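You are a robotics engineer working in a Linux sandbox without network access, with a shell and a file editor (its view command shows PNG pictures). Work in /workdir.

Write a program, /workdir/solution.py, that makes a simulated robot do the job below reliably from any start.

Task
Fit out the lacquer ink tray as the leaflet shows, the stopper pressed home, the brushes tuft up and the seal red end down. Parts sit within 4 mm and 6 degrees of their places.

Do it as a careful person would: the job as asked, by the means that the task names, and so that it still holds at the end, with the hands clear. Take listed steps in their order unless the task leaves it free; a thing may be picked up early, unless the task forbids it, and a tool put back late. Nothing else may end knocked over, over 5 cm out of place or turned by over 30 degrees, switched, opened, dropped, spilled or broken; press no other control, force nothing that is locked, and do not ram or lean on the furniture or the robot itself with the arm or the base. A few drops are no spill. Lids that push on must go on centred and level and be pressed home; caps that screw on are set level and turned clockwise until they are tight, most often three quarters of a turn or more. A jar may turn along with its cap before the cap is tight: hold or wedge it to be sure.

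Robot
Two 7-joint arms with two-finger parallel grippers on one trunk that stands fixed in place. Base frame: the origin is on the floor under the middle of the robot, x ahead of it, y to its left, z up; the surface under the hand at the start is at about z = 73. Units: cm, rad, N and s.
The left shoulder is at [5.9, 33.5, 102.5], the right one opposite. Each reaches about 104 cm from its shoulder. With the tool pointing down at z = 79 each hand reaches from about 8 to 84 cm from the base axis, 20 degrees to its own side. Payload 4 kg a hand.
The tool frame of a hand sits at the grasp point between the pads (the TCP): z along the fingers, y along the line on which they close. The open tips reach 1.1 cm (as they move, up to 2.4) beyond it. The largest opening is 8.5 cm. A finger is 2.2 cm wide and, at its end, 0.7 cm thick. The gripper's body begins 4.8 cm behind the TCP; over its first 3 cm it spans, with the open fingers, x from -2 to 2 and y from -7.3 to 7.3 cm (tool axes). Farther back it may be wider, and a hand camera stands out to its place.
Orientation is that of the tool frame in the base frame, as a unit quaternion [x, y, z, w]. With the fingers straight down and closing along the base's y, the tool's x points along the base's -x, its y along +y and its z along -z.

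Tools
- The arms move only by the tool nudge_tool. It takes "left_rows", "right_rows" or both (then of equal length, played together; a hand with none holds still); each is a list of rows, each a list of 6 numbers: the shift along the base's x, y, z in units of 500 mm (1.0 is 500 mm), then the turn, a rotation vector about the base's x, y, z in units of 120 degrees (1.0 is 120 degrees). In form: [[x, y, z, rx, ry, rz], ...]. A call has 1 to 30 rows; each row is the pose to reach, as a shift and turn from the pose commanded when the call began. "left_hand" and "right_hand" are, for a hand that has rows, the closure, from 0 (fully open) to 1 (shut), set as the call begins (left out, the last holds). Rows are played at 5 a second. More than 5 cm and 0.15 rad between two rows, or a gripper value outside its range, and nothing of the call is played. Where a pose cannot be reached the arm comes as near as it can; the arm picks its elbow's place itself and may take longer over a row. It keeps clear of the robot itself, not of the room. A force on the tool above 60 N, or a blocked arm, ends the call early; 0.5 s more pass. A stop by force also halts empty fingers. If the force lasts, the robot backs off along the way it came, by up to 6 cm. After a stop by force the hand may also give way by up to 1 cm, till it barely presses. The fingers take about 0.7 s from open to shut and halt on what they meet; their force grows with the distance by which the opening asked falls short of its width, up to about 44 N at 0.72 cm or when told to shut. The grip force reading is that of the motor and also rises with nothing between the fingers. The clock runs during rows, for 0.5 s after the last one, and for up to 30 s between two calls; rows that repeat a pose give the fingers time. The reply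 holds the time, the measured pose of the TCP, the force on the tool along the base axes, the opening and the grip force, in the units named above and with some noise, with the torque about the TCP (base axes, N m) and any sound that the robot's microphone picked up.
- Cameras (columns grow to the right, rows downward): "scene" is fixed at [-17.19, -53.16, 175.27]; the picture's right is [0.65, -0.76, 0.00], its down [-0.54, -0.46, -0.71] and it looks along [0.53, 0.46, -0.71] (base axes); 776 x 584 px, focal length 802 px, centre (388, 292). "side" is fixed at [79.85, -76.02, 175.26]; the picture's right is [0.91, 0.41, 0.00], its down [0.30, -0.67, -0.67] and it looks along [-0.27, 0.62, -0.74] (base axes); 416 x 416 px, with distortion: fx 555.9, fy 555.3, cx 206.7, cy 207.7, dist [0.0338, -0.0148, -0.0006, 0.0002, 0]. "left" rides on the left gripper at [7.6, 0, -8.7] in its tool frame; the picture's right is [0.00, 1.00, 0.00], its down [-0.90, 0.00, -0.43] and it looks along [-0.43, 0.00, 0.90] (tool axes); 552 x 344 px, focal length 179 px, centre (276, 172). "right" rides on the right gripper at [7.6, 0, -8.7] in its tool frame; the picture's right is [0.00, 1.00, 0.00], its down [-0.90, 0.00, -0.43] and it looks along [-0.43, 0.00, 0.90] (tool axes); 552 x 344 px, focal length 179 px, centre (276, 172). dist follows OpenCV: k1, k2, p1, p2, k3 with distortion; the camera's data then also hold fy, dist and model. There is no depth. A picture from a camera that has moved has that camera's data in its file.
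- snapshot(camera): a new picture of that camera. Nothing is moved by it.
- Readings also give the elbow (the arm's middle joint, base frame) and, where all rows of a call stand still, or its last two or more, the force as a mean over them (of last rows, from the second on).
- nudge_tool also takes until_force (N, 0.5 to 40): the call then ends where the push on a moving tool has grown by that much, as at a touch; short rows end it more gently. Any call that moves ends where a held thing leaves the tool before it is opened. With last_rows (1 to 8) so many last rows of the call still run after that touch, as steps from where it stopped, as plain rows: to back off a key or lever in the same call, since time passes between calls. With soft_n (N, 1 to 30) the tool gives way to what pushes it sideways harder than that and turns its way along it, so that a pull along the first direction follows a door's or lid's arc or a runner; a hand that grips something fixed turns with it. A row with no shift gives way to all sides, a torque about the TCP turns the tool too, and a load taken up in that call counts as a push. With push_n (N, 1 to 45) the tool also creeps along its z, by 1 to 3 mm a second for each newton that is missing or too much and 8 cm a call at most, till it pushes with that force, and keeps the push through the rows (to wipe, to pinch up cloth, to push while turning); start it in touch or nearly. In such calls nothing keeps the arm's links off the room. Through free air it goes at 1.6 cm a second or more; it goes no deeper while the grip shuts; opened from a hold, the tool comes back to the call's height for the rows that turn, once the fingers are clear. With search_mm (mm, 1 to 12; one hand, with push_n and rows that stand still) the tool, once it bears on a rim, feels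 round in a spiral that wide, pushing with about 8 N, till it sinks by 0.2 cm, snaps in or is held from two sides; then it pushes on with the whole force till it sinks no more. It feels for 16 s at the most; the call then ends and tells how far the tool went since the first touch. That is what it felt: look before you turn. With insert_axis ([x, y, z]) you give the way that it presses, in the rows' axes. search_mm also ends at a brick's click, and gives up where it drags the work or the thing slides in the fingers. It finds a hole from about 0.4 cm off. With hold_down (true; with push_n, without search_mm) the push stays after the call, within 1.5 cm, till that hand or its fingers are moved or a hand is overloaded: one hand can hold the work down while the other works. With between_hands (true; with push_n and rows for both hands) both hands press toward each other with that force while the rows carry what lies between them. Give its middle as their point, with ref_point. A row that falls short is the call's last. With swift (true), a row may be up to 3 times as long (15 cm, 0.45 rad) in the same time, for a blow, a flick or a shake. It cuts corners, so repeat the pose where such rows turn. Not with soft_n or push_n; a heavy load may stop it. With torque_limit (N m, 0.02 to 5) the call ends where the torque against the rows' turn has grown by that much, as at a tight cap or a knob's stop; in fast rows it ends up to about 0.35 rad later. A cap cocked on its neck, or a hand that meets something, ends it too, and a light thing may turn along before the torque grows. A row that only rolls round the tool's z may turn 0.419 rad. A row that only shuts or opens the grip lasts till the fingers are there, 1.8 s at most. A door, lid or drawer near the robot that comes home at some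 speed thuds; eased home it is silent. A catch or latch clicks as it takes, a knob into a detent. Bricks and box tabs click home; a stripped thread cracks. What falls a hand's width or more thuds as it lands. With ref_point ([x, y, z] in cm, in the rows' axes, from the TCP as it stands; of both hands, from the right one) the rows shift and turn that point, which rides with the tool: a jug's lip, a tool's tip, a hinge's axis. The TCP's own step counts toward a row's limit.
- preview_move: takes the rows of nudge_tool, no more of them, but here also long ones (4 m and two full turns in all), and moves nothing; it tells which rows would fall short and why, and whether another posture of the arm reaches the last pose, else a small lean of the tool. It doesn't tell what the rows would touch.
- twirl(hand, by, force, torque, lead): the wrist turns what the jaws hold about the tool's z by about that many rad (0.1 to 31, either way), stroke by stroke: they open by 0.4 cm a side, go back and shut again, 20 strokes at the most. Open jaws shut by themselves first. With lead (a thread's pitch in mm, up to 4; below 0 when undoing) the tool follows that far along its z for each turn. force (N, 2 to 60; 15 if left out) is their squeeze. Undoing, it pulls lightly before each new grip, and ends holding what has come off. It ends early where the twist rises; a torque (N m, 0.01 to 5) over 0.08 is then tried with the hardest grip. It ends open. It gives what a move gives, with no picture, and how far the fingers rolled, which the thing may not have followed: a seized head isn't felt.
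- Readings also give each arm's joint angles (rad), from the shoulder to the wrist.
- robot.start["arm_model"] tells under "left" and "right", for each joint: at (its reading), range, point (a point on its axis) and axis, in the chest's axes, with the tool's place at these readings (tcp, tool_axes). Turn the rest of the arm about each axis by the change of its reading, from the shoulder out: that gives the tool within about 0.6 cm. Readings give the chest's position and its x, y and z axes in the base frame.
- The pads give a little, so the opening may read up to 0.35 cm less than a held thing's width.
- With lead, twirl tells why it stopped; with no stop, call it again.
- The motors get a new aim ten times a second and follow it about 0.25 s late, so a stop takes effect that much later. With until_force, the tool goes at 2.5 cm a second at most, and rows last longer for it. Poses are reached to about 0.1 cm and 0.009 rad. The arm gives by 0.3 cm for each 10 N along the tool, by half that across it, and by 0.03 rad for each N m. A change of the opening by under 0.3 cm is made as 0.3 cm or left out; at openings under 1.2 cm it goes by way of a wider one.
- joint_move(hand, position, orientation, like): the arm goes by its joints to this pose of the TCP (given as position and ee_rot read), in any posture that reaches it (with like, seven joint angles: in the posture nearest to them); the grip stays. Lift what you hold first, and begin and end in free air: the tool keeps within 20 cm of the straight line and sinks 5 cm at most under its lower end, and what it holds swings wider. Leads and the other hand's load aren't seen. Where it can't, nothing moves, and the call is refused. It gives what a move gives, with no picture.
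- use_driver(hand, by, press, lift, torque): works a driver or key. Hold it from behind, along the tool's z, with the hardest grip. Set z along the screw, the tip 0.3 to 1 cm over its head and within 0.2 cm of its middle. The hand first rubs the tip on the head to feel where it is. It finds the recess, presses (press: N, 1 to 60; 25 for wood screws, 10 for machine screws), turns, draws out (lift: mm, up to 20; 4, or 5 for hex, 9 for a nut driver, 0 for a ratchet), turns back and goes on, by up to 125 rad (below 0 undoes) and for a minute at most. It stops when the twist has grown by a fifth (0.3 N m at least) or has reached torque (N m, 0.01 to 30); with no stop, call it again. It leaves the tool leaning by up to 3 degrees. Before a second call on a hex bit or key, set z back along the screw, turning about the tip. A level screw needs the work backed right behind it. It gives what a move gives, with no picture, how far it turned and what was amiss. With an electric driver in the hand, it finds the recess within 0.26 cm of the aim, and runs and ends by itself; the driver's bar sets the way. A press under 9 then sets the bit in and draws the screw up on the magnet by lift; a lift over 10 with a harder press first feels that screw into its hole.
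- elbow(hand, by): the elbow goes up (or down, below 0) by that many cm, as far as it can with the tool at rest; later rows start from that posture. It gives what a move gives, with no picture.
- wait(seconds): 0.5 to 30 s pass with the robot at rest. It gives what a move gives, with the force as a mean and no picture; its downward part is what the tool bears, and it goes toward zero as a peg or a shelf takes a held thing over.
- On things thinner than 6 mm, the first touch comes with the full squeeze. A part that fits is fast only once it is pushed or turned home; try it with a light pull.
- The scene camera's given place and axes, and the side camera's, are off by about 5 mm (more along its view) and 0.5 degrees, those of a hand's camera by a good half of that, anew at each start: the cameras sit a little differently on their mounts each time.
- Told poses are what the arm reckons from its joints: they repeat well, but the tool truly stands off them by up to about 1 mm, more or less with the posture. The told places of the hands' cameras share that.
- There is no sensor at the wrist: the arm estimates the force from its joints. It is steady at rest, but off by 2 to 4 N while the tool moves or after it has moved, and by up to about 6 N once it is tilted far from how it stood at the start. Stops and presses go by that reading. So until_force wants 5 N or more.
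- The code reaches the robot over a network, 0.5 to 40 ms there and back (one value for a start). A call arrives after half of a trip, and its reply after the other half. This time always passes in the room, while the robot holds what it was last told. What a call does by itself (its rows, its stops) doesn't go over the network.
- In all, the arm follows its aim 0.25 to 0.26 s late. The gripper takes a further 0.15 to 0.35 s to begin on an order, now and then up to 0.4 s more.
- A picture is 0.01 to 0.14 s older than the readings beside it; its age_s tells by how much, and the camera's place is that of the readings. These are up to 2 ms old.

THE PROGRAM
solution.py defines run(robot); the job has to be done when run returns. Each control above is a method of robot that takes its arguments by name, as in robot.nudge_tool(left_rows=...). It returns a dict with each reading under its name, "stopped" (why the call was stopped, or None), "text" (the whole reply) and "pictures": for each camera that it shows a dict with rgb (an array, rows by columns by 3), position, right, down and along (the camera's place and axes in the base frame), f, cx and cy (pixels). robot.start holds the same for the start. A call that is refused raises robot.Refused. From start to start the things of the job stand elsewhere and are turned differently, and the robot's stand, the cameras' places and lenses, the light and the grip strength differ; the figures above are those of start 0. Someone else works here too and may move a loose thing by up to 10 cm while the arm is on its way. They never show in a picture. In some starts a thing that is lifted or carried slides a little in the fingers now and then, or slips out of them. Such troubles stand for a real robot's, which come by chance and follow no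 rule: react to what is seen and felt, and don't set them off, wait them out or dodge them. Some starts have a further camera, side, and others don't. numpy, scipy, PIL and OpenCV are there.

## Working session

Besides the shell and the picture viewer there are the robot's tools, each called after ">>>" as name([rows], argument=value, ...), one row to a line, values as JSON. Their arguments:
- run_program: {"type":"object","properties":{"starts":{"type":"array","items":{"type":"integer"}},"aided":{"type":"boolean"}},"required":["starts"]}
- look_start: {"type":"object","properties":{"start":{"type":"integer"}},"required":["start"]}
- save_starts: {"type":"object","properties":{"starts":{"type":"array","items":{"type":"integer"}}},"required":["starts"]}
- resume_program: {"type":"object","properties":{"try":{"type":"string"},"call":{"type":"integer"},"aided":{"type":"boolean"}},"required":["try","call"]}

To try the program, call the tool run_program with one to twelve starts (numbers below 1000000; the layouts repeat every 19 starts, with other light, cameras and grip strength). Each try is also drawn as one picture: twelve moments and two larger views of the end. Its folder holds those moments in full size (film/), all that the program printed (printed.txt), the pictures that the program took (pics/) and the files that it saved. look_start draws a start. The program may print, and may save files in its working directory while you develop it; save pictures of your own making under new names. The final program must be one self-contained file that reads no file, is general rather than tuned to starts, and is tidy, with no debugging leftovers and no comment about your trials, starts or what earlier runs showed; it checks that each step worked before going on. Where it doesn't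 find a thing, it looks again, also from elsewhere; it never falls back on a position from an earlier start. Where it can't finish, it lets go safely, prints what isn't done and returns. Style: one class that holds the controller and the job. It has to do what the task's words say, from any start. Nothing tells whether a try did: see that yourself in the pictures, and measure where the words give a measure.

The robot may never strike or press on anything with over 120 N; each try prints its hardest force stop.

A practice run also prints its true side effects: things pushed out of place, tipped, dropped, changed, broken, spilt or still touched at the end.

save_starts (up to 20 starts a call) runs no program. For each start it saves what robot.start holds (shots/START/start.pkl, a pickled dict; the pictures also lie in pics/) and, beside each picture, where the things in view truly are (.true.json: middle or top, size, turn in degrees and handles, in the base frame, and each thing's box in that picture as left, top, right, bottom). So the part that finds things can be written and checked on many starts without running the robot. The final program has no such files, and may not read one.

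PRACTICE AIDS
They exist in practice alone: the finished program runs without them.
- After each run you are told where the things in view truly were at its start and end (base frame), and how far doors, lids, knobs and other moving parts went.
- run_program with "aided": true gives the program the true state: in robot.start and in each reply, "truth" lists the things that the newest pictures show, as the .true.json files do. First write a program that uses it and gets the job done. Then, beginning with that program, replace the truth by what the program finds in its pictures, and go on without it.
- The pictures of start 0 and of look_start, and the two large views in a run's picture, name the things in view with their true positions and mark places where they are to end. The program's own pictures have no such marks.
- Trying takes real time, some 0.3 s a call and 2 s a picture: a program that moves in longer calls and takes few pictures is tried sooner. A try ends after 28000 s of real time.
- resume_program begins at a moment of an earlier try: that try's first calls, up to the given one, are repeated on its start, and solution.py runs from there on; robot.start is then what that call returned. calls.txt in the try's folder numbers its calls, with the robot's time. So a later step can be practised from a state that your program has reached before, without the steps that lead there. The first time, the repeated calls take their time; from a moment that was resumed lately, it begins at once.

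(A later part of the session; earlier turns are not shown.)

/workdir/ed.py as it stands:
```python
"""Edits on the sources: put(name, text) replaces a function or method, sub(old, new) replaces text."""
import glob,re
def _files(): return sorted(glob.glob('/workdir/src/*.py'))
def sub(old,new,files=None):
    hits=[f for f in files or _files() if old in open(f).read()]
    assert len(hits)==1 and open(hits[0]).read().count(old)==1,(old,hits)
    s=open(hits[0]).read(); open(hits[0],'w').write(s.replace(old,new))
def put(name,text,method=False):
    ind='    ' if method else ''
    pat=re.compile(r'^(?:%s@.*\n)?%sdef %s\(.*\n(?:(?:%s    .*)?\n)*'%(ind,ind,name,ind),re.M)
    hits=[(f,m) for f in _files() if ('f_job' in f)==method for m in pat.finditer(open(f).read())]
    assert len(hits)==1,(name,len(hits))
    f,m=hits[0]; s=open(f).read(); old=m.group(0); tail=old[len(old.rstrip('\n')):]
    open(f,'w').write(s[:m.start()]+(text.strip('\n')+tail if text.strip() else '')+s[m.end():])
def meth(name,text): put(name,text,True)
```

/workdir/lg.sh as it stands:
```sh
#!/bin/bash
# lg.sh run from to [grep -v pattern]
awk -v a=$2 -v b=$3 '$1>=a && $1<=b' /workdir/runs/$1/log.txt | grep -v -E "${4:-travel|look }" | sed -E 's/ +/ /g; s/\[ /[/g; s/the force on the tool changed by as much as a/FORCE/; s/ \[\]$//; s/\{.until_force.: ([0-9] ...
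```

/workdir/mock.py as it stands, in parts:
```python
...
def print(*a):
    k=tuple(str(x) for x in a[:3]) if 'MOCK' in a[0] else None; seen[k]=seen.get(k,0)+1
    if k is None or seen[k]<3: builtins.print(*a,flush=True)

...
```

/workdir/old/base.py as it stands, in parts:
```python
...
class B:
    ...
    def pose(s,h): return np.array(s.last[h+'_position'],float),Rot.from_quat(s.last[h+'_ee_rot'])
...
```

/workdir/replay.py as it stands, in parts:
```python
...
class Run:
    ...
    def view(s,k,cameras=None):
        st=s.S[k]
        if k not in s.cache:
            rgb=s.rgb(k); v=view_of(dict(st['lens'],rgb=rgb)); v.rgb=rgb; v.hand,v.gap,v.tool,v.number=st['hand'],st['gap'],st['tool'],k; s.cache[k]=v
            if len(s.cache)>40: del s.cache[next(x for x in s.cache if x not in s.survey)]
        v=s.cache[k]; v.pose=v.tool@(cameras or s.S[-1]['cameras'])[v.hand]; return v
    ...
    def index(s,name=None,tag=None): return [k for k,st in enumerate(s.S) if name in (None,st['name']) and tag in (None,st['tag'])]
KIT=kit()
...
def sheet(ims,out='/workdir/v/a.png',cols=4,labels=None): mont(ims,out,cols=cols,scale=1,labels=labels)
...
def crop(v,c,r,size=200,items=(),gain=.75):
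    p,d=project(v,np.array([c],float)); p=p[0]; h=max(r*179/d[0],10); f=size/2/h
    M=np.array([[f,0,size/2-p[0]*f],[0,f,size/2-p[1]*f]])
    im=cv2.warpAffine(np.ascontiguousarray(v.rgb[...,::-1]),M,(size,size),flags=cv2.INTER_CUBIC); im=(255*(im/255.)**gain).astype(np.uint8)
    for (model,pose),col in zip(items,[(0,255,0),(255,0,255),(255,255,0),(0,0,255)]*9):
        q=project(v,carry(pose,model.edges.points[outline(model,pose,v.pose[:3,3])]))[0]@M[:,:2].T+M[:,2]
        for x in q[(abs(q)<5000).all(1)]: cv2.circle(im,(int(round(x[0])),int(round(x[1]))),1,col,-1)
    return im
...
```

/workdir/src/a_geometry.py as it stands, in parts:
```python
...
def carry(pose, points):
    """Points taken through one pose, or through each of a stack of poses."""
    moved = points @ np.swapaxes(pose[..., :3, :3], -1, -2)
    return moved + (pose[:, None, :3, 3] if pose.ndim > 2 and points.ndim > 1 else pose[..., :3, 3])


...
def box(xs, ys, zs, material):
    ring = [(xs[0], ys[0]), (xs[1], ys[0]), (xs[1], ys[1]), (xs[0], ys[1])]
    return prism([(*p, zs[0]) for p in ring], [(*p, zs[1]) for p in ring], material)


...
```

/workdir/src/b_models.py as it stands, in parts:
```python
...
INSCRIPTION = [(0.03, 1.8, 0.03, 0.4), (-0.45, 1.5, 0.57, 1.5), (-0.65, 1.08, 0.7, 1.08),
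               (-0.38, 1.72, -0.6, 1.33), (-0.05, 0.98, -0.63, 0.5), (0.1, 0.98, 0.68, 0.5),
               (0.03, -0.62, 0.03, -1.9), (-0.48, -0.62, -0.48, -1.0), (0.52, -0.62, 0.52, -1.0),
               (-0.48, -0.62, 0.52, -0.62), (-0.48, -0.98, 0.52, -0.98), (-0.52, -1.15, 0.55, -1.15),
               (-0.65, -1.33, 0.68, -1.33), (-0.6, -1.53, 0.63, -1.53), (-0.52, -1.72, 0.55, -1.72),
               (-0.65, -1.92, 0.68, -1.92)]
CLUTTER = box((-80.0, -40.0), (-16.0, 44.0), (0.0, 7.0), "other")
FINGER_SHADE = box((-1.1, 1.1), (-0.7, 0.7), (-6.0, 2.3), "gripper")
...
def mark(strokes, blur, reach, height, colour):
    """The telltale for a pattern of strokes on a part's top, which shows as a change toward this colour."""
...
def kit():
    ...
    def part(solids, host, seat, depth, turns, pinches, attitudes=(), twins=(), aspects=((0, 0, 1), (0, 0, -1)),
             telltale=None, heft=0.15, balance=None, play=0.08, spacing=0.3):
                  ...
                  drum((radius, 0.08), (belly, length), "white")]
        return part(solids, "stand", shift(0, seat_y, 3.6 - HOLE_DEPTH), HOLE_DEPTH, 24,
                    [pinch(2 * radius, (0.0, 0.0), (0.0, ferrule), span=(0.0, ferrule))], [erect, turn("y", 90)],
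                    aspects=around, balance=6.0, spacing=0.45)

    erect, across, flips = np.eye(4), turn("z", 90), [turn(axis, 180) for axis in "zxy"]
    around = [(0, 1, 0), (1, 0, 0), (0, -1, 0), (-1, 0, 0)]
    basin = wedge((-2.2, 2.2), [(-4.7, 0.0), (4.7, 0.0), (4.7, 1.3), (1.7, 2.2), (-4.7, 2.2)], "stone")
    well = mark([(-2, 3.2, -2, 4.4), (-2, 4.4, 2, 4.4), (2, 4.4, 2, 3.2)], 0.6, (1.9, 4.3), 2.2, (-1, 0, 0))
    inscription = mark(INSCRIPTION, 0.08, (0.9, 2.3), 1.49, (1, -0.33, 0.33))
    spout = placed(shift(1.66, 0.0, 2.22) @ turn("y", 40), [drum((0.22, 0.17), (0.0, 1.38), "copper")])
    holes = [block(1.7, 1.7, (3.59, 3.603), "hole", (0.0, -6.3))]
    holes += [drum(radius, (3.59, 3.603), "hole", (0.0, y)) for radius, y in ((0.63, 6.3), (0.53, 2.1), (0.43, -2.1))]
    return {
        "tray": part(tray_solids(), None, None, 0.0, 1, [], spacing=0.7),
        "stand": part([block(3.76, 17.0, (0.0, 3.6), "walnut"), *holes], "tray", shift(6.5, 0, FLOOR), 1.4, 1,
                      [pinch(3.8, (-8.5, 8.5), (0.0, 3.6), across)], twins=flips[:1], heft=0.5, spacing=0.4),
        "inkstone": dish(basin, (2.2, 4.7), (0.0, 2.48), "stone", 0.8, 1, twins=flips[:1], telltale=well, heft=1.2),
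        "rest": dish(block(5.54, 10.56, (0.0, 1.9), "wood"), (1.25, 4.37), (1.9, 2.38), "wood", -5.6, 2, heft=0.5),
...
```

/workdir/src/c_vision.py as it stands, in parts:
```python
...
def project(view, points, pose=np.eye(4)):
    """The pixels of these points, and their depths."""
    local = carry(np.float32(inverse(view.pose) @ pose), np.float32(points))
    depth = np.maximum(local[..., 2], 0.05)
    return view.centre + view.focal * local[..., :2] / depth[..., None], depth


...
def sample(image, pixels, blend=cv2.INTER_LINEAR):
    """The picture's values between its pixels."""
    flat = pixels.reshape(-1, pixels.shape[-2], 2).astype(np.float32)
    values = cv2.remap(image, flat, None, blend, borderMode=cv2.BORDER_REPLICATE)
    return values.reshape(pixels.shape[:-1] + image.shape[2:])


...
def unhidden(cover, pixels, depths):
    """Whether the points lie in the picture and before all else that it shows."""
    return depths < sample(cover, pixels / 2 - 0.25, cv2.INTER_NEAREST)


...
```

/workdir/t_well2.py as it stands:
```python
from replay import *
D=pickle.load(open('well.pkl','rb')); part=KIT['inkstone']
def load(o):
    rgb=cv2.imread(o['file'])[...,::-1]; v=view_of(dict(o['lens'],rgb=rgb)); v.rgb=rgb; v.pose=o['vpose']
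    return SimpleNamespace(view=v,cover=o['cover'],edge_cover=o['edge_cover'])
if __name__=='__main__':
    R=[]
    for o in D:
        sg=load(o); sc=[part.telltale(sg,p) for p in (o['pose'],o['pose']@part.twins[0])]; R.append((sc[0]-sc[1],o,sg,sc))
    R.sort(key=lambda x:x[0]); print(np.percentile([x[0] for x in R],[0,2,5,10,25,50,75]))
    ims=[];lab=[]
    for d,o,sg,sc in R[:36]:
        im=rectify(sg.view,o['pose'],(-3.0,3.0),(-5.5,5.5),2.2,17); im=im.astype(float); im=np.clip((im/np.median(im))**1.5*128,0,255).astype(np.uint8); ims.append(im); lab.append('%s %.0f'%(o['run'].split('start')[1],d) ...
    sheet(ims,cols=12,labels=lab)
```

View /workdir/v/a.png

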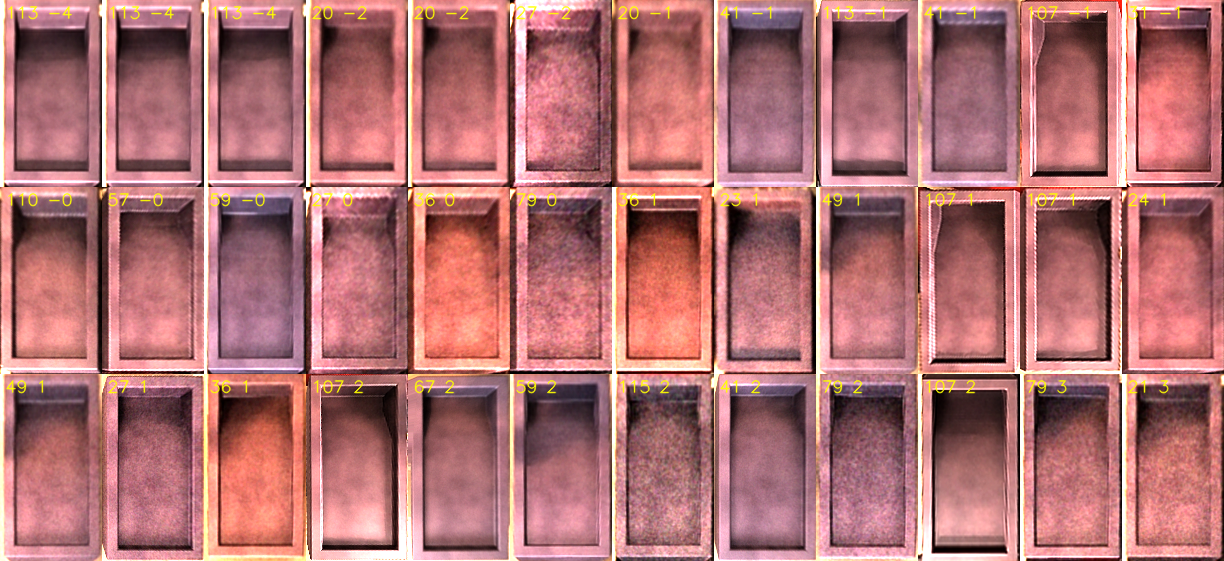

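```bash
cd /workdir && cat > t_well3.py <<'EOF'
from t_well2 import *
xs=np.linspace(-2.1,2.1,22); ys=np.linspace(-4.6,4.6,47)
g=np.stack(np.meshgrid(xs,ys,[0.]),-1)[:,:,0]; g[...,2]=np.minimum(2.2,2.2-(g[...,1]-1.7)*0.3)
A=[];B=[];OK=[]
for o in D:
    sg=load(o)
    for L,p in ((A,o['pose']),(B,o['pose']@part.twins[0])):
        px,dp=project(sg.view,g,p); L.append(sample(sg.view.colours,px)[...,0])
    OK.append(unhidden(sg.cover,px,dp).mean())
A,B,OK=map(np.array,(A,B,OK)); pickle.dump((A,B,OK,g),open('well3.pkl','wb'))
ok=OK>.9; print(ok.mean())
a=A[ok]-A[ok].mean((1,2),keepdims=True)
print(a[:,:,5:17].mean((0,2)).round(2)); print(a[:,:,5:17].mean(2).std(0).round(2))
m=a.mean(0); cv2.imwrite('v/a.png',cv2.resize(np.clip(np.hstack([128+m*600,a.std(0)*1200]),0,255).astype(np.uint8)[::-1],None,fx=10,fy=10,interpolation=cv2.INTER_NEAREST))
for lo,hi in ((2.0,3.0),(2.2,3.4),(2.4,3.6),(2.6,3.8),(2.8,4.0),(3.0,4.2)):
  for w in (1.0,1.5,2.0):
    def f(X): 
        cx=abs(xs)<w
        return X[:,(ys>-hi)&(ys<-lo)][:,:,cx].mean((1,2))-X[:,(ys>lo)&(ys<hi)][:,:,cx].mean((1,2))
    d=(f(A)-f(B))[ok]; print(lo,hi,w,np.percentile(d,[0,1,2,5,10,50,90]).round(2))
EOF
./py t_well3.py
```

```text
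1.0
[-0.06  0.08  0.12  0.16  0.2   0.22  0.23  0.22  0.21  0.21  0.21  0.2   0.17  0.15  0.14  0.14  0.14  0.13  0.12  0.12  0.13  0.14  0.14  0.14  0.13  0.11  0.1   0.09  0.09  0.07  0.06  0.05  0.03
  0.01  0.01  0.01 -0.   -0.04 -0.08 -0.12 -0.16 -0.2  -0.22 -0.25 -0.28 -0.21 -0.14]
[0.19 0.12 0.12 0.11 0.11 0.1  0.1  0.1  0.1  0.09 0.09 0.08 0.08 0.08 0.07 0.07 0.06 0.06 0.06 0.05 0.05 0.05 0.05 0.05 0.06 0.06 0.07 0.08 0.08 0.09 0.09 0.1  0.11 0.12 0.12 0.12 0.12 0.12 0.12
 0.13 0.13 0.14 0.14 0.14 0.17 0.23 0.36]
2.0 3.0 1.0 [-0.81 -0.64 -0.57 -0.38 -0.22  0.42  0.87]
2.0 3.0 1.5 [-0.76 -0.6  -0.52 -0.33 -0.13  0.48  0.91]
2.0 3.0 2.0 [-0.63 -0.48 -0.41 -0.22  0.02  0.62  1.02]
2.2 3.4 1.0 [-0.74 -0.6  -0.51 -0.29 -0.03  0.59  1.02]
2.2 3.4 1.5 [-0.68 -0.54 -0.44 -0.22  0.04  0.66  1.09]
2.2 3.4 2.0 [-0.49 -0.38 -0.27 -0.04  0.23  0.83  1.25]
2.4 3.6 1.0 [-0.64 -0.57 -0.47 -0.25  0.06  0.67  1.09]
2.4 3.6 1.5 [-0.58 -0.51 -0.4  -0.18  0.14  0.75  1.17]
2.4 3.6 2.0 [-0.38 -0.32 -0.21  0.05  0.34  0.92  1.35]
2.6 3.8 1.0 [-0.55 -0.53 -0.46 -0.19  0.14  0.71  1.18]
2.6 3.8 1.5 [-0.5  -0.47 -0.38 -0.13  0.2   0.8   1.24]
2.6 3.8 2.0 [-0.29 -0.27 -0.16  0.1   0.43  0.97  1.43]
2.8 4.0 1.0 [-0.49 -0.43 -0.18 -0.14  0.28  0.76  1.23]
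2.8 4.0 1.5 [-0.43 -0.36 -0.13 -0.07  0.34  0.85  1.31]
2.8 4.0 2.0 [-0.2  -0.13  0.07  0.19  0.49  1.01  1.53]
3.0 4.2 1.0 [-0.38 -0.33 -0.11  0.18  0.4   0.8   1.3 ]
3.0 4.2 1.5 [-0.32 -0.26 -0.03  0.2   0.46  0.86  1.37]
3.0 4.2 2.0 [-0.07 -0.    0.25  0.33  0.61  1.05  1.59]
```

View /workdir/v/a.png

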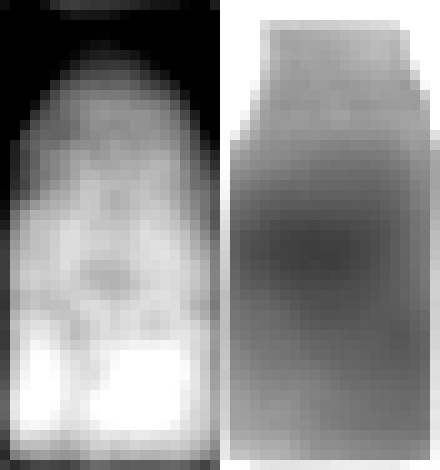

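```bash
cd /workdir && cat > t_well4.py <<'EOF'
from t_well2 import *
SG=[load(o) for o in D]
def test(strokes,blur,reach,label=''):
    f=mark(strokes,blur,reach,2.2,(-1,0,0)); P=f.args[0].points; P[...,2]=np.minimum(2.2,2.2-(P[...,1]-1.7)*0.3)
    sc=np.array([[f(sg,p) for p in (o['pose'],o['pose']@part.twins[0])] for o,sg in zip(D,SG)]); d=sc[:,0]-sc[:,1]
    print(label,blur,reach,P.shape[:2],np.percentile(d,[0,1,2,5,10,25,50,90]).round(1),[D[i]['run'][9:]+':%d'%D[i]['k'] for i in np.argsort(d)[:4]],flush=True)
U=lambda x,a,b:[(-x,a,-x,b),(-x,b,x,b),(x,b,x,a)]
for reach in ((1.9,4.3),(2.0,4.1),(2.0,4.4)):
  for blur in (.6,.9):
    test(U(2,3.2,4.4),blur,reach,'U'); test(U(2.2,2.6,4.6),blur,reach,'U2'); test([(-2.2,2.6,-2.2,4.6),(2.2,2.6,2.2,4.6)],blur,reach,'II')
EOF
./py t_well4.py
```

```text
U 0.6 (1.9, 4.3) (23, 11) [-0.8  0.5  1.2  2.   3.2  4.4  5.3  7.2] ['45:99', '79:95', '20:32', '107:38']
U2 0.6 (1.9, 4.3) (23, 11) [-0.5  0.6  1.2  2.1  3.   4.2  5.2  6.6] ['45:99', '79:95', '20:32', '107:38']
II 0.6 (1.9, 4.3) (23, 11) [-0.4  1.7  1.9  2.9  4.1  5.4  6.   7.2] ['107:36', '107:34', '112:198', '84:107']
U 0.9 (1.9, 4.3) (15, 7) [1.5 1.8 3.1 3.7 4.6 5.4 6.1 7.6] ['20:32', '107:38', '45:99', '79:95']
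U2 0.9 (1.9, 4.3) (15, 7) [1.8 2.3 3.1 3.6 4.5 5.3 5.9 7.3] ['20:32', '107:38', '79:95', '45:99']
II 0.9 (1.9, 4.3) (15, 7) [1.2 2.7 2.9 3.4 4.1 5.4 6.2 7.2] ['107:36', '107:34', '53:25', '53:29']
U 0.6 (2.0, 4.1) (21, 11) [0.4 0.9 1.7 2.4 3.5 4.7 5.4 7. ] ['45:99', '20:32', '20:100', '20:33']
U2 0.6 (2.0, 4.1) (21, 11) [0.3 0.8 1.4 2.5 3.2 4.2 5.2 6.3] ['107:36', '45:99', '107:34', '79:95']
II 0.6 (2.0, 4.1) (21, 11) [-1.4  1.3  1.5  2.4  3.4  4.3  5.2  6.4] ['107:36', '107:34', '84:107', '53:29']
U 0.9 (2.0, 4.1) (15, 7) [0.9 2.5 2.7 3.7 4.2 5.1 5.9 7.2] ['20:32', '20:33', '45:99', '79:95']
U2 0.9 (2.0, 4.1) (15, 7) [1.5 2.3 2.8 3.4 4.  4.7 5.4 6.8] ['20:32', '20:33', '107:36', '107:34']
II 0.9 (2.0, 4.1) (15, 7) [-0.3  1.6  2.6  3.   3.7  4.3  5.1  6.6] ['107:36', '107:34', '53:29', '110:30']
U 0.6 (2.0, 4.4) (23, 11) [-1.2  0.   0.5  1.5  2.3  3.1  4.3  6.5] ['45:99', '79:95', '57:102', '20:32']
U2 0.6 (2.0, 4.4) (23, 11) [-1.3 -0.5  0.2  1.1  2.   2.6  4.   6.1] ['45:99', '79:95', '57:102', '107:36']
II 0.6 (2.0, 4.4) (23, 11) [-2.1  0.9  1.3  2.   3.1  4.1  4.8  6.2] ['107:36', '107:34', '84:107', '57:102']
U 0.9 (2.0, 4.4) (15, 7) [0.  1.3 1.9 2.9 3.5 4.4 5.3 6.7] ['26:28', '79:95', '45:99', '107:38']
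U2 0.9 (2.0, 4.4) (15, 7) [0.  1.5 1.7 2.6 3.3 4.  5.  6.3] ['26:28', '79:95', '45:99', '107:36']
II 0.9 (2.0, 4.4) (15, 7) [-0.7  1.2  2.2  2.8  3.5  4.2  4.9  6.3] ['107:36', '107:34', '26:28', '84:107']
```

```bash
cd /workdir && cat > e1.py <<'EOF'
from ed import *
put('mark','''
def mark(strokes, blur, reach, profile, colour):
    """The telltale for a pattern of strokes on a part's top, which shows as a change toward this colour.

    The profile gives the height of that top at some values of y.
    """
    xs, ys = np.meshgrid(*(np.linspace(-half, half, 2 * round(1.5 * half / blur) + 1) for half in reach))
    points = np.dstack([xs, ys, np.interp(ys, list(profile), list(profile.values()))])
    ink = np.vstack([np.linspace(stroke[:2], stroke[2:], 30) for stroke in strokes])
    distances = np.linalg.norm(points[..., None, :2] - ink, axis=-1).min(-1)
    pattern = np.exp(-(distances / blur) ** 2 / 2)
    return functools.partial(mark_score, SimpleNamespace(points=points, pattern=pattern, colour=np.array(colour)))
''')
sub('''    well = mark([(-2, 3.2, -2, 4.4), (-2, 4.4, 2, 4.4), (2, 4.4, 2, 3.2)], 0.6, (1.9, 4.3), 2.2, (-1, 0, 0))
    inscription = mark(INSCRIPTION, 0.08, (0.9, 2.3), 1.49, (1, -0.33, 0.33))
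''','''    well = mark(WELL_SHADE, 0.9, (1.9, 4.3), {1.7: 2.2, 4.7: 1.3}, (-1, 0, 0))
    inscription = mark(INSCRIPTION, 0.08, (0.9, 2.3), {0.0: 1.49}, (1, -0.33, 0.33))
''')
sub('''CLUTTER = box(''','''# The floor of the inkstone's well is dark along its walls.
WELL_SHADE = [(-2.2, 2.6, -2.2, 4.6), (-2.2, 4.6, 2.2, 4.6), (2.2, 4.6, 2.2, 2.6)]
CLUTTER = box(''')
EOF
./py e1.py && ./py t_well2.py; ./lg.sh 024_start113 1330 1500 "travel|look |text" | head -70
```

```text
[1.83 3.09 3.62 4.5  5.3  5.91 6.51]
 1331 track seal True [0.64 0.82 0.81 0.82 0.82] err [-0.05 -0.07 -0.02] yaw 43.8 tilt 90.0/90
 1331 resolve seal True err [-0.05 -0.07 -0.02] yaw 43.8 tilt 90.0/90
 1339 track seal True [0.86 0.89 0.89 0.89 0.89] err [-0.03 -0.03 -0.02] yaw -34.2 tilt 90.0/90
 1339 resolve seal True err [-0.03 -0.03 -0.02] yaw -34.2 tilt 90.0/90
 1339 take seal right cost 4.9 lean 30 gap 3.2 grasp [-1.98 0. 4.96] [0.87 0. -0.5 ] err [-0.03 -0.03 -0.02] yaw -34.2 tilt 90.0/90
 1339 trim 0.20 0 2 1 -1 -1 0 -3
 1342 nudge r u8 [51.18 -17.57 76.67] F [-3.4, -0.2, 2.4] gap 3.18 0.0
 1342 trim 0.14 0 1 6 -1 -1 -2 2
 1345 held 1.59 37.8 [-3.1, 0.0, -1.5]
 1350 load [] [-0.03 -0.01 0.05] [0.02 -0. -0.04] err [0.01 -0.23 -0.01] yaw 0.4 tilt 0.2/4
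 1350 seat [0.49 0.49] [-0.01 -0.04 -0.03] [0.1 0.11 0.25] err [0.03 -0.07 0.03] yaw 0.4 tilt 0.0/0
 1353 trim 0.16 2 -7 7 -5 -3 4 -1
 1353 load [] [-0.02 -0.02 0.02] [0.02 -0. -0.05] err [0.02 -0.23 0. ] yaw 0.4 tilt 0.3/4
 1353 seat [0.45 0.45] [0.03 0.01 -0.01] [0.19 0.11 0.14] err [0.06 -0.05 0.03] yaw 0.5 tilt 0.0/0
 1355 trim 0.06 3 -4 0 0 1 2 2
 1356 nudge r u6 [49.78 -6.64 82.96] F [4.4, -2.3, -0.7] gap 1.59 37.8 the force on the tool changed by as much as w
 1356 sunk to [0.04 0.02 2.65]
 1358 load [] [-0.01 -0.02 0.04] [-0.01 -0. -0.01] err [0.06 -0.2 0.04] yaw 0.5 tilt 0.5/5
 1358 seat [0.43 0.43] [-0.01 0. -0.02] [0.15 0.17 -0.13] err [0.05 -0.06 0.03] yaw 0.4 tilt 0.0/0
 1360 trim 0.06 3 2 4 2 3 4 -1
 1361 nudge r u6 [49.72 -6.65 82.97] F [5.8, -0.4, -0.9] gap 1.59 37.7 the force on the tool changed by as much as w
 1361 sunk to [0. -0.03 2.65]
 1362 load [] [-0.01 -0.01 0.01] [-0.04 -0. 0.05] err [0.05 -0.26 0.04] yaw -0.4 tilt 0.2/4
 1362 seat [0.44 0.44] [-0.01 0.01 -0.01] [0.22 0.17 -0.08] err [0.03 -0.05 0.03] yaw 0.3 tilt 0.0/0
 1364 trim 0.06 1 -2 -2 1 -1 -5 2
 1365 nudge r u6 [49.71 -6.48 83.01] F [3.4, -1.5, -1.6] gap 1.59 38.1 the force on the tool changed by as much as w
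 1365 sunk to [-0. 0.11 2.71]
 1366 load [] [-0.01 0.02 0.03] [-0.03 -0. 0.05] err [0.04 -0.24 0.07] yaw 0.1 tilt 0.5/4
 1366 seat [0.47 0.47] [0.02 0.06 -0.01] [0.1 0.12 -0.24] err [0.05 -0.02 0.03] yaw 0.1 tilt 0.0/0
 1371 trim 0.06 6 -4 3 2 0 3 3
 1372 nudge r u6 [49.79 -6.7 82.96] F [5.1, 0.3, -1.8] gap 1.59 38.0 the force on the tool changed by as much as w
 1372 sunk to [0.08 -0.12 2.65]
 1373 load [] [-0.01 0.01 0. ] [-0.01 -0. 0.02] err [-0.01 -0.26 0.06] yaw -0.1 tilt 0.3/4
 1373 seat [0.48 0.48] [0.01 -0.03 -0.02] [0.19 0.1 0.18] err [-0.03 -0.02 0.03] yaw 0.3 tilt 0.0/0
 1377 trim 0.06 5 7 1 -6 -4 4 3
 1378 nudge r u6 [49.82 -6.57 82.98] F [5.2, -1.7, -1.0] gap 1.59 37.3 the force on the tool changed by as much as w
 1378 sunk to [0.08 -0.01 2.68]
 1380 load [] [-0.01 0.01 0.04] [-0.02 -0. 0.03] err [0.02 -0.21 0.01] yaw 0.1 tilt 0.4/4
 1380 seat [0.46 0.46] [-0.01 -0.01 -0.01] [0.25 0.13 -0.06] err [-0.04 -0.03 0.03] yaw 0.2 tilt 0.0/0
 1382 trim 0.06 3 5 5 -2 -3 5 6
 1384 nudge r u6 [49.64 -6.64 82.95] F [4.2, -1.6, -1.7] gap 1.59 38.3 the force on the tool changed by as much as w
 1384 sunk to [-0.09 -0.02 2.65]
 1385 load [] [-0.01 0.01 0.01] [-0. -0. -0.] err [0.02 -0.23 0.01] yaw 0.0 tilt 0.2/4
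 1385 seat [0.45 0.45] [-0. 0. -0.03] [0.16 0.18 0.2 ] err [-0.05 -0.01 0.03] yaw 0.4 tilt 0.0/0
 1389 trim 0.06 5 1 -7 1 2 2 4
 1390 nudge r u6 [49.78 -6.31 83.01] F [3.9, -0.6, -2.5] gap 1.59 38.4 the force on the tool changed by as much as w
 1390 sunk to [0.01 0.25 2.71]
 1391 load [] [-0. -0.01 0.03] [-0.02 -0. 0.03] err [0. -0.15 0.08] yaw 0.3 tilt 0.4/5
 1391 seat [0.45 0.45] [-0. 0.04 -0. ] [0.17 0.18 -0.37] err [-0.05 -0. 0.03] yaw 0.0 tilt 0.0/0
 1393 trim 0.06 2 1 -6 3 2 0 0
 1395 nudge r u6 [49.82 -6.82 82.85] F [4.3, -1.4, -3.0] gap 1.59 37.9 the force on the tool changed by as much as w
 1395 sunk to [0.06 -0.26 2.52]
 1396 load [] [-0.04 0.01 0. ] [0.02 -0. -0.02] err [0.05 -0.29 0.09] yaw 0.0 tilt 0.2/4
 1396 seat [0.45 0.45] [0.03 -0.03 -0.03] [0.13 0.15 0.12] err [-0.03 -0.12 0.03] yaw 0.2 tilt 0.0/0
 1398 trim 0.06 3 2 5 -6 -7 2 2
 1400 nudge r u6 [49.83 -6.58 82.97] F [3.5, -1.1, -0.7] gap 1.59 38.2 the force on the tool changed by as much as w
 1400 sunk to [0.04 -0.12 2.72]
 1401 load [] [0.02 -0. 0.03] [0.03 -0. -0.04] err [0.01 -0.29 0.05] yaw 0.1 tilt 0.3/4
 1401 seat [0.44 0.45] [0.01 -0.01 -0.01] [0.17 0.16 -0.04] err [-0.02 -0.13 0.03] yaw 0.1 tilt 0.0/0
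 1403 trim 0.06 3 -7 -7 5 6 -8 0
 1405 nudge r u6 [49.77 -6.38 82.99] F [3.8, -0.5, -1.6] gap 1.59 38.0 the force on the tool changed by as much as w
 1405 sunk to [-0.06 0.12 2.69]
 1406 load [] [-0.01 -0.03 0.02] [0.02 -0. -0.05] err [0.05 -0.3 0.05] yaw 0.2 tilt 0.4/4
 1406 seat [0.43 0.43] [0.02 0.03 -0.01] [0.14 0.15 -0.04] err [-0.01 -0.11 0.03] yaw 0.1 tilt 0.0/0
 1407 trim 0.06 1 -1 2 -5 -1 3 -1
 1408 nudge r u6 [49.71 -6.63 82.99] F [3.9, -1.6, -0.5] gap 1.59 37.8 the force on the tool changed by as much as w
 1408 sunk to [-0.06 -0.14 2.68]
 1409 load [] [-0.01 -0.01 0.02] [-0.02 -0. 0.02] err [-0. -0.25 0.05] yaw 0.2 tilt 0.1/4
 1409 seat [0.45 0.45] [-0.02 -0.03 -0.02] [0.16 0.13 0.08] err [-0.03 -0.12 0.03] yaw 0.2 tilt 0.0/0
 1411 trim 0.06 2 -6 -1 0 0 -7 -2
```

```bash
cd /workdir && ./lg.sh 024_start113 1411 1600 "travel|look |text|trim|seat |load|sunk|nudge" | head -40; cat > t_tmp.py <<'EOF'
from replay import *
r=Run('024_start113'); ims=[];lab=[]
ks=[k for k in r.index('seal','insert')]; print(ks,[round(r.S[k]['t']) for k in ks])
for k in [k for k in ks if 1345<r.S[k]['t']<1365][:4]:
    s=r.S[k]; v=r.view(k); p=s['poses']['seal']; t=s['truth']['seal']
    print(k,t, 'eye',(v.pose[:3,3]-p[:3,3]).round(1),'tool',s['tool'][:3,2].round(2),s['tool'][:3,1].round(2))
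    ims.append(crop(v,carry(p,np.array([0,0,2.])),4.0,330,[(KIT['seal'],p)])); lab.append(str(k))
sheet(ims,labels=lab)
EOF
./py t_tmp.py
```

```text
 1414 !! probes seal 12
 1414 !! FAIL seal it does not go in
 1415 !! set down seal
 1429 === attempt seal
 1429 !! search tray 0
 1440 find tray 2 q 0.73 m 844 err [-0.01 -0.03 -0.04] yaw -0.2 tilt 0.1/0
 1464 track tray True [0.72 0.73 0.72 0.73 0.73] err [0.02 -0.08 -0.04] yaw -0.1 tilt 0.0/0
 1464 resolve tray True err [0.02 -0.08 -0.04] yaw -0.1 tilt 0.0/0
 1464 !! search stand 0
 1478 find stand 3 q 0.61 m 165 err [-0.06 -0.05 -0.01] yaw -0.1 tilt 0.0/0
 1489 track stand True [0.86 0.85 0.86 0.85 0.85] err [-0.02 -0.04 0. ] yaw 0.1 tilt 0.0/0
 1489 resolve stand True err [-0.02 -0.04 0. ] yaw 0.1 tilt 0.0/0
 1498 track seal True [0.58 0.71 0.71 0.71 0.71] err [-0.07 0.01 -0.01] yaw -23.7 tilt 90.0/90
 1498 resolve seal True err [-0.07 0.01 -0.01] yaw -23.7 tilt 90.0/90
 1501 track seal True [0.73 0.72 0.73 0.72 0.72] err [-0.07 0.03 -0.01] yaw -18.4 tilt 90.0/90
 1501 resolve seal True err [-0.07 0.03 -0.01] yaw -18.4 tilt 90.0/90
 1501 take seal right cost 2.1 lean 45 gap 3.2 grasp [1.61 0. 5.25] [-0.71 0. -0.71] err [-0.07 0.03 -0.01] yaw -18.4 tilt 90.0/90
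 1507 held 1.59 37.1 [3.8, 2.8, -3.8]
 1508 !! FAIL seal it slipped from the fingers
 1510 === attempt seal
 1510 !! GAVE UP seal
 1510 === attempt lid
 1514 seated lid True [0.88 0.87] misfit 0.13 err [0.03 -0.03 0.1 ] yaw 0.0 tilt 0.1/0
 1514 === attempt dropper
 1523 seated dropper True [0.84 0.83] misfit 0.15 err [0.02 0.05 0.08] yaw -0.5 tilt 0.1/0
 1523 === attempt stopper
 1538 seated stopper True [0.62 0.64] misfit 0.49 err [-0. 0.21 0.04] yaw 0.0 tilt 0.1/0
 1538 === attempt ink stick
 1546 seated ink stick True [0.76 0.73] misfit 0.11 err [0.05 -0.05 -0.01] yaw 0.2 tilt 0.1/0
 1546 === attempt bamboo brush
 1555 seated bamboo brush True [0.65 0.65] misfit 0.22 err [-0.02 0.04 0.07] yaw 0.0 tilt 0.2/0
 1555 === attempt red brush
 1559 seated red brush True [0.71 0.72] misfit 0.27 err [-0.05 -0.01 0.06] yaw 0.0 tilt 0.1/0
[183, 184, 185, 186, 187, 188, 189, 190, 191, 192, 193, 194, 195] [1350, 1353, 1358, 1362, 1366, 1373, 1380, 1385, 1391, 1396, 1401, 1406, 1409]
183 {'name': 'green stone seal', 'centre': [49.8, -4.4, 83.7], 'size': [1.6, 1.6, 6.2], 'yaw': 90.0, 'tilt': 4, 'foot_top_z': [80.5, 86.8]} eye [ -0.  -12.9   2.5] tool [-0.01  0.86 -0.5 ] [-1.   -0.01  0.  ]
184 {'name': 'green stone seal', 'centre': [49.8, -4.5, 82.1], 'size': [1.6, 1.6, 6.2], 'yaw': 90.0, 'tilt': 4, 'foot_top_z': [78.9, 85.2]} eye [ -0.  -13.    2.4] tool [-0.01  0.87 -0.5 ] [-1.   -0.01 -0.  ]
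185 {'name': 'green stone seal', 'centre': [49.8, -4.4, 82.0], 'size': [1.6, 1.6, 6.2], 'yaw': 90.0, 'tilt': 5, 'foot_top_z': [78.8, 85.2]} eye [ -0.  -12.9   2.3] tool [-0.01  0.87 -0.49] [-1.   -0.01 -0.  ]
186 {'name': 'green stone seal', 'centre': [49.7, -4.4, 82.0], 'size': [1.6, 1.6, 6.2], 'yaw': 91.0, 'tilt': 4, 'foot_top_z': [78.8, 85.1]} eye [ -0.  -12.9   2.4] tool [-0.01  0.87 -0.5 ] [-1.   -0.01 -0.  ]
```

View /workdir/v/a.png

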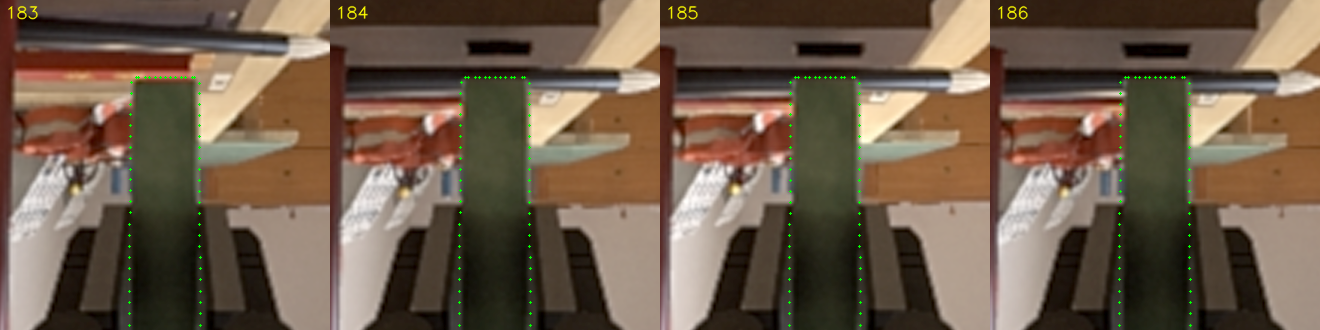

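```bash
cd /workdir && cat runs/01[4-9]*/events.txt runs/02*/events.txt | grep probes | awk '{ $1=""; print }' | sort | uniq -c | sort -k5n | awk '{printf "%s;", $0}' | sed -E 's/ +/ /g'; echo; grep -l -E "probes .* (9|10|11|12)$" runs/01[4-9]*/events.txt runs/02*/events.txt | paste -sd' '; ./lg.sh 024_start110 0 3000 "travel|look |text|trim|seat |load|sunk|nudge" | grep -n "red brush" | head -50
```

```text
 1 probes inkstone 6; 1 probes lid 12; 1 probes seal 3; 1 probes seal 4; 1 probes seal 6; 1 probes stand 12; 1 probes stand 3; 1 probes stopper 4; 1 probes stopper 8; 2 probes rest 2; 2 probes stopper 3; 3 probes seal 12; 3 probes stopper 2; 5 probes seal 2; 3 probes red brush 2; 3 probes short divider 2; 7 probes bamboo brush 2; 7 probes black brush 2; 15 probes long divider 2; 1 probes ink stick 3; 1 probes long divider 3; 1 probes red brush 3; 2 probes bamboo brush 3; 1 probes red brush 4; 2 probes bamboo brush 4; 2 probes black brush 4; 1 probes black brush 6; 1 probes red brush 6; 1 probes long divider 8; 1 probes red brush 8; 1 probes ink stick 12; 1 probes long divider 12; 1 probes red brush 12; 2 probes bamboo brush 12; 3 probes black brush 12;
runs/014_start27/events.txt runs/014_start35/events.txt runs/014_start36/events.txt runs/015_start38/events.txt runs/016_start37/events.txt runs/016_start49/events.txt runs/016_start51/events.txt runs/019_start61/events.txt runs/019_start74/events.txt runs/021_start102/events.txt runs/024_start113/events.txt
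14: 39 find red brush 10 q 0.67 m 57 err [0.07 0.02 0.06] yaw 0.0 tilt 0.0/0
270: 1135 === attempt red brush
271: 1140 track red brush True [0.71 0.71 0.71 0.71 0.71] err [0.01 0.04 0.04] yaw 0.0 tilt 0.0/0
272: 1140 resolve red brush True err [0.01 0.04 0.04] yaw 0.0 tilt 0.0/0
273: 1146 track red brush True [0.68 0.7 0.69 0.7 0.7 ] err [0.01 0.04 0.03] yaw 0.0 tilt 0.0/0
274: 1146 resolve red brush True err [0.01 0.04 0.03] yaw 0.0 tilt 0.0/0
275: 1146 take red brush right cost 1.2 lean 30 gap 2.4000000000000004 grasp [-0.7 0. 7.66] [0.5 0. -0.87] err [0.01 0.04 0.03] yaw 0.0 tilt 0.0/0
277: 1154 !! DROP red brush [69.41 -20.66 86.48]
278: 1155 !! FAIL red brush dropped on purpose
279: 1156 === attempt red brush
280: 1156 !! search red brush 0
281: 1169 find red brush 2 q 0.62 m 51 err [-0.06 0.04 -0.01] yaw 0.0 tilt 90.0/90
282: 1176 track red brush True [0.69 0.68 0.69 0.68 0.68] err [-0.07 0.06 -0. ] yaw 0.0 tilt 90.0/90
283: 1176 resolve red brush True err [-0.07 0.06 -0. ] yaw 0.0 tilt 90.0/90
284: 1184 track red brush True [0.59 0.6 0.6 0.6 0.6 ] err [-0.05 0.06 -0.01] yaw 0.0 tilt 90.0/90
285: 1184 resolve red brush True err [-0.05 0.06 -0.01] yaw 0.0 tilt 90.0/90
286: 1184 take red brush right cost 6.9 lean 0 gap 2.4000000000000004 grasp [-2.16 0. 5.72] [1. 0. 0.] err [-0.05 0.06 -0.01] yaw 0.0 tilt 90.0/90
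288: 1190 !! set down red brush
289: 1202 === attempt red brush
290: 1205 track red brush True [0.64 0.65 0.65 0.65 0.65] err [-0.04 -0.01 -0.02] yaw 0.0 tilt 90.0/90
291: 1205 resolve red brush True err [-0.04 -0.01 -0.02] yaw 0.0 tilt 90.0/90
292: 1211 track red brush True [0.62 0.62 0.62 0.62 0.62] err [-0.04 -0. -0.01] yaw 0.0 tilt 90.0/90
293: 1211 resolve red brush True err [-0.04 -0. -0.01] yaw 0.0 tilt 90.0/90
294: 1211 take red brush right cost 6.7 lean 0 gap 2.4000000000000004 grasp [-2.16 0. 5.72] [1. 0. 0.] err [-0.04 -0. -0.01] yaw 0.0 tilt 90.0/90
296: 1217 !! set down red brush
297: 1223 === attempt red brush
298: 1228 track red brush True [0.64 0.64 0.64 0.64 0.64] err [0.04 -0.07 -0.01] yaw 0.0 tilt 90.0/90
299: 1228 resolve red brush True err [0.04 -0.07 -0.01] yaw 0.0 tilt 90.0/90
300: 1234 track red brush True [0.39 0.65 0.66 0.65 0.65] err [0.02 -0.06 -0.03] yaw 0.0 tilt 90.0/90
301: 1234 resolve red brush True err [0.02 -0.06 -0.03] yaw 0.0 tilt 90.0/90
302: 1234 !! shove red brush
303: 1234 !! FAIL red brush the fingers cannot take it where it lies
304: 1252 === attempt red brush
305: 1252 !! GAVE UP red brush
```

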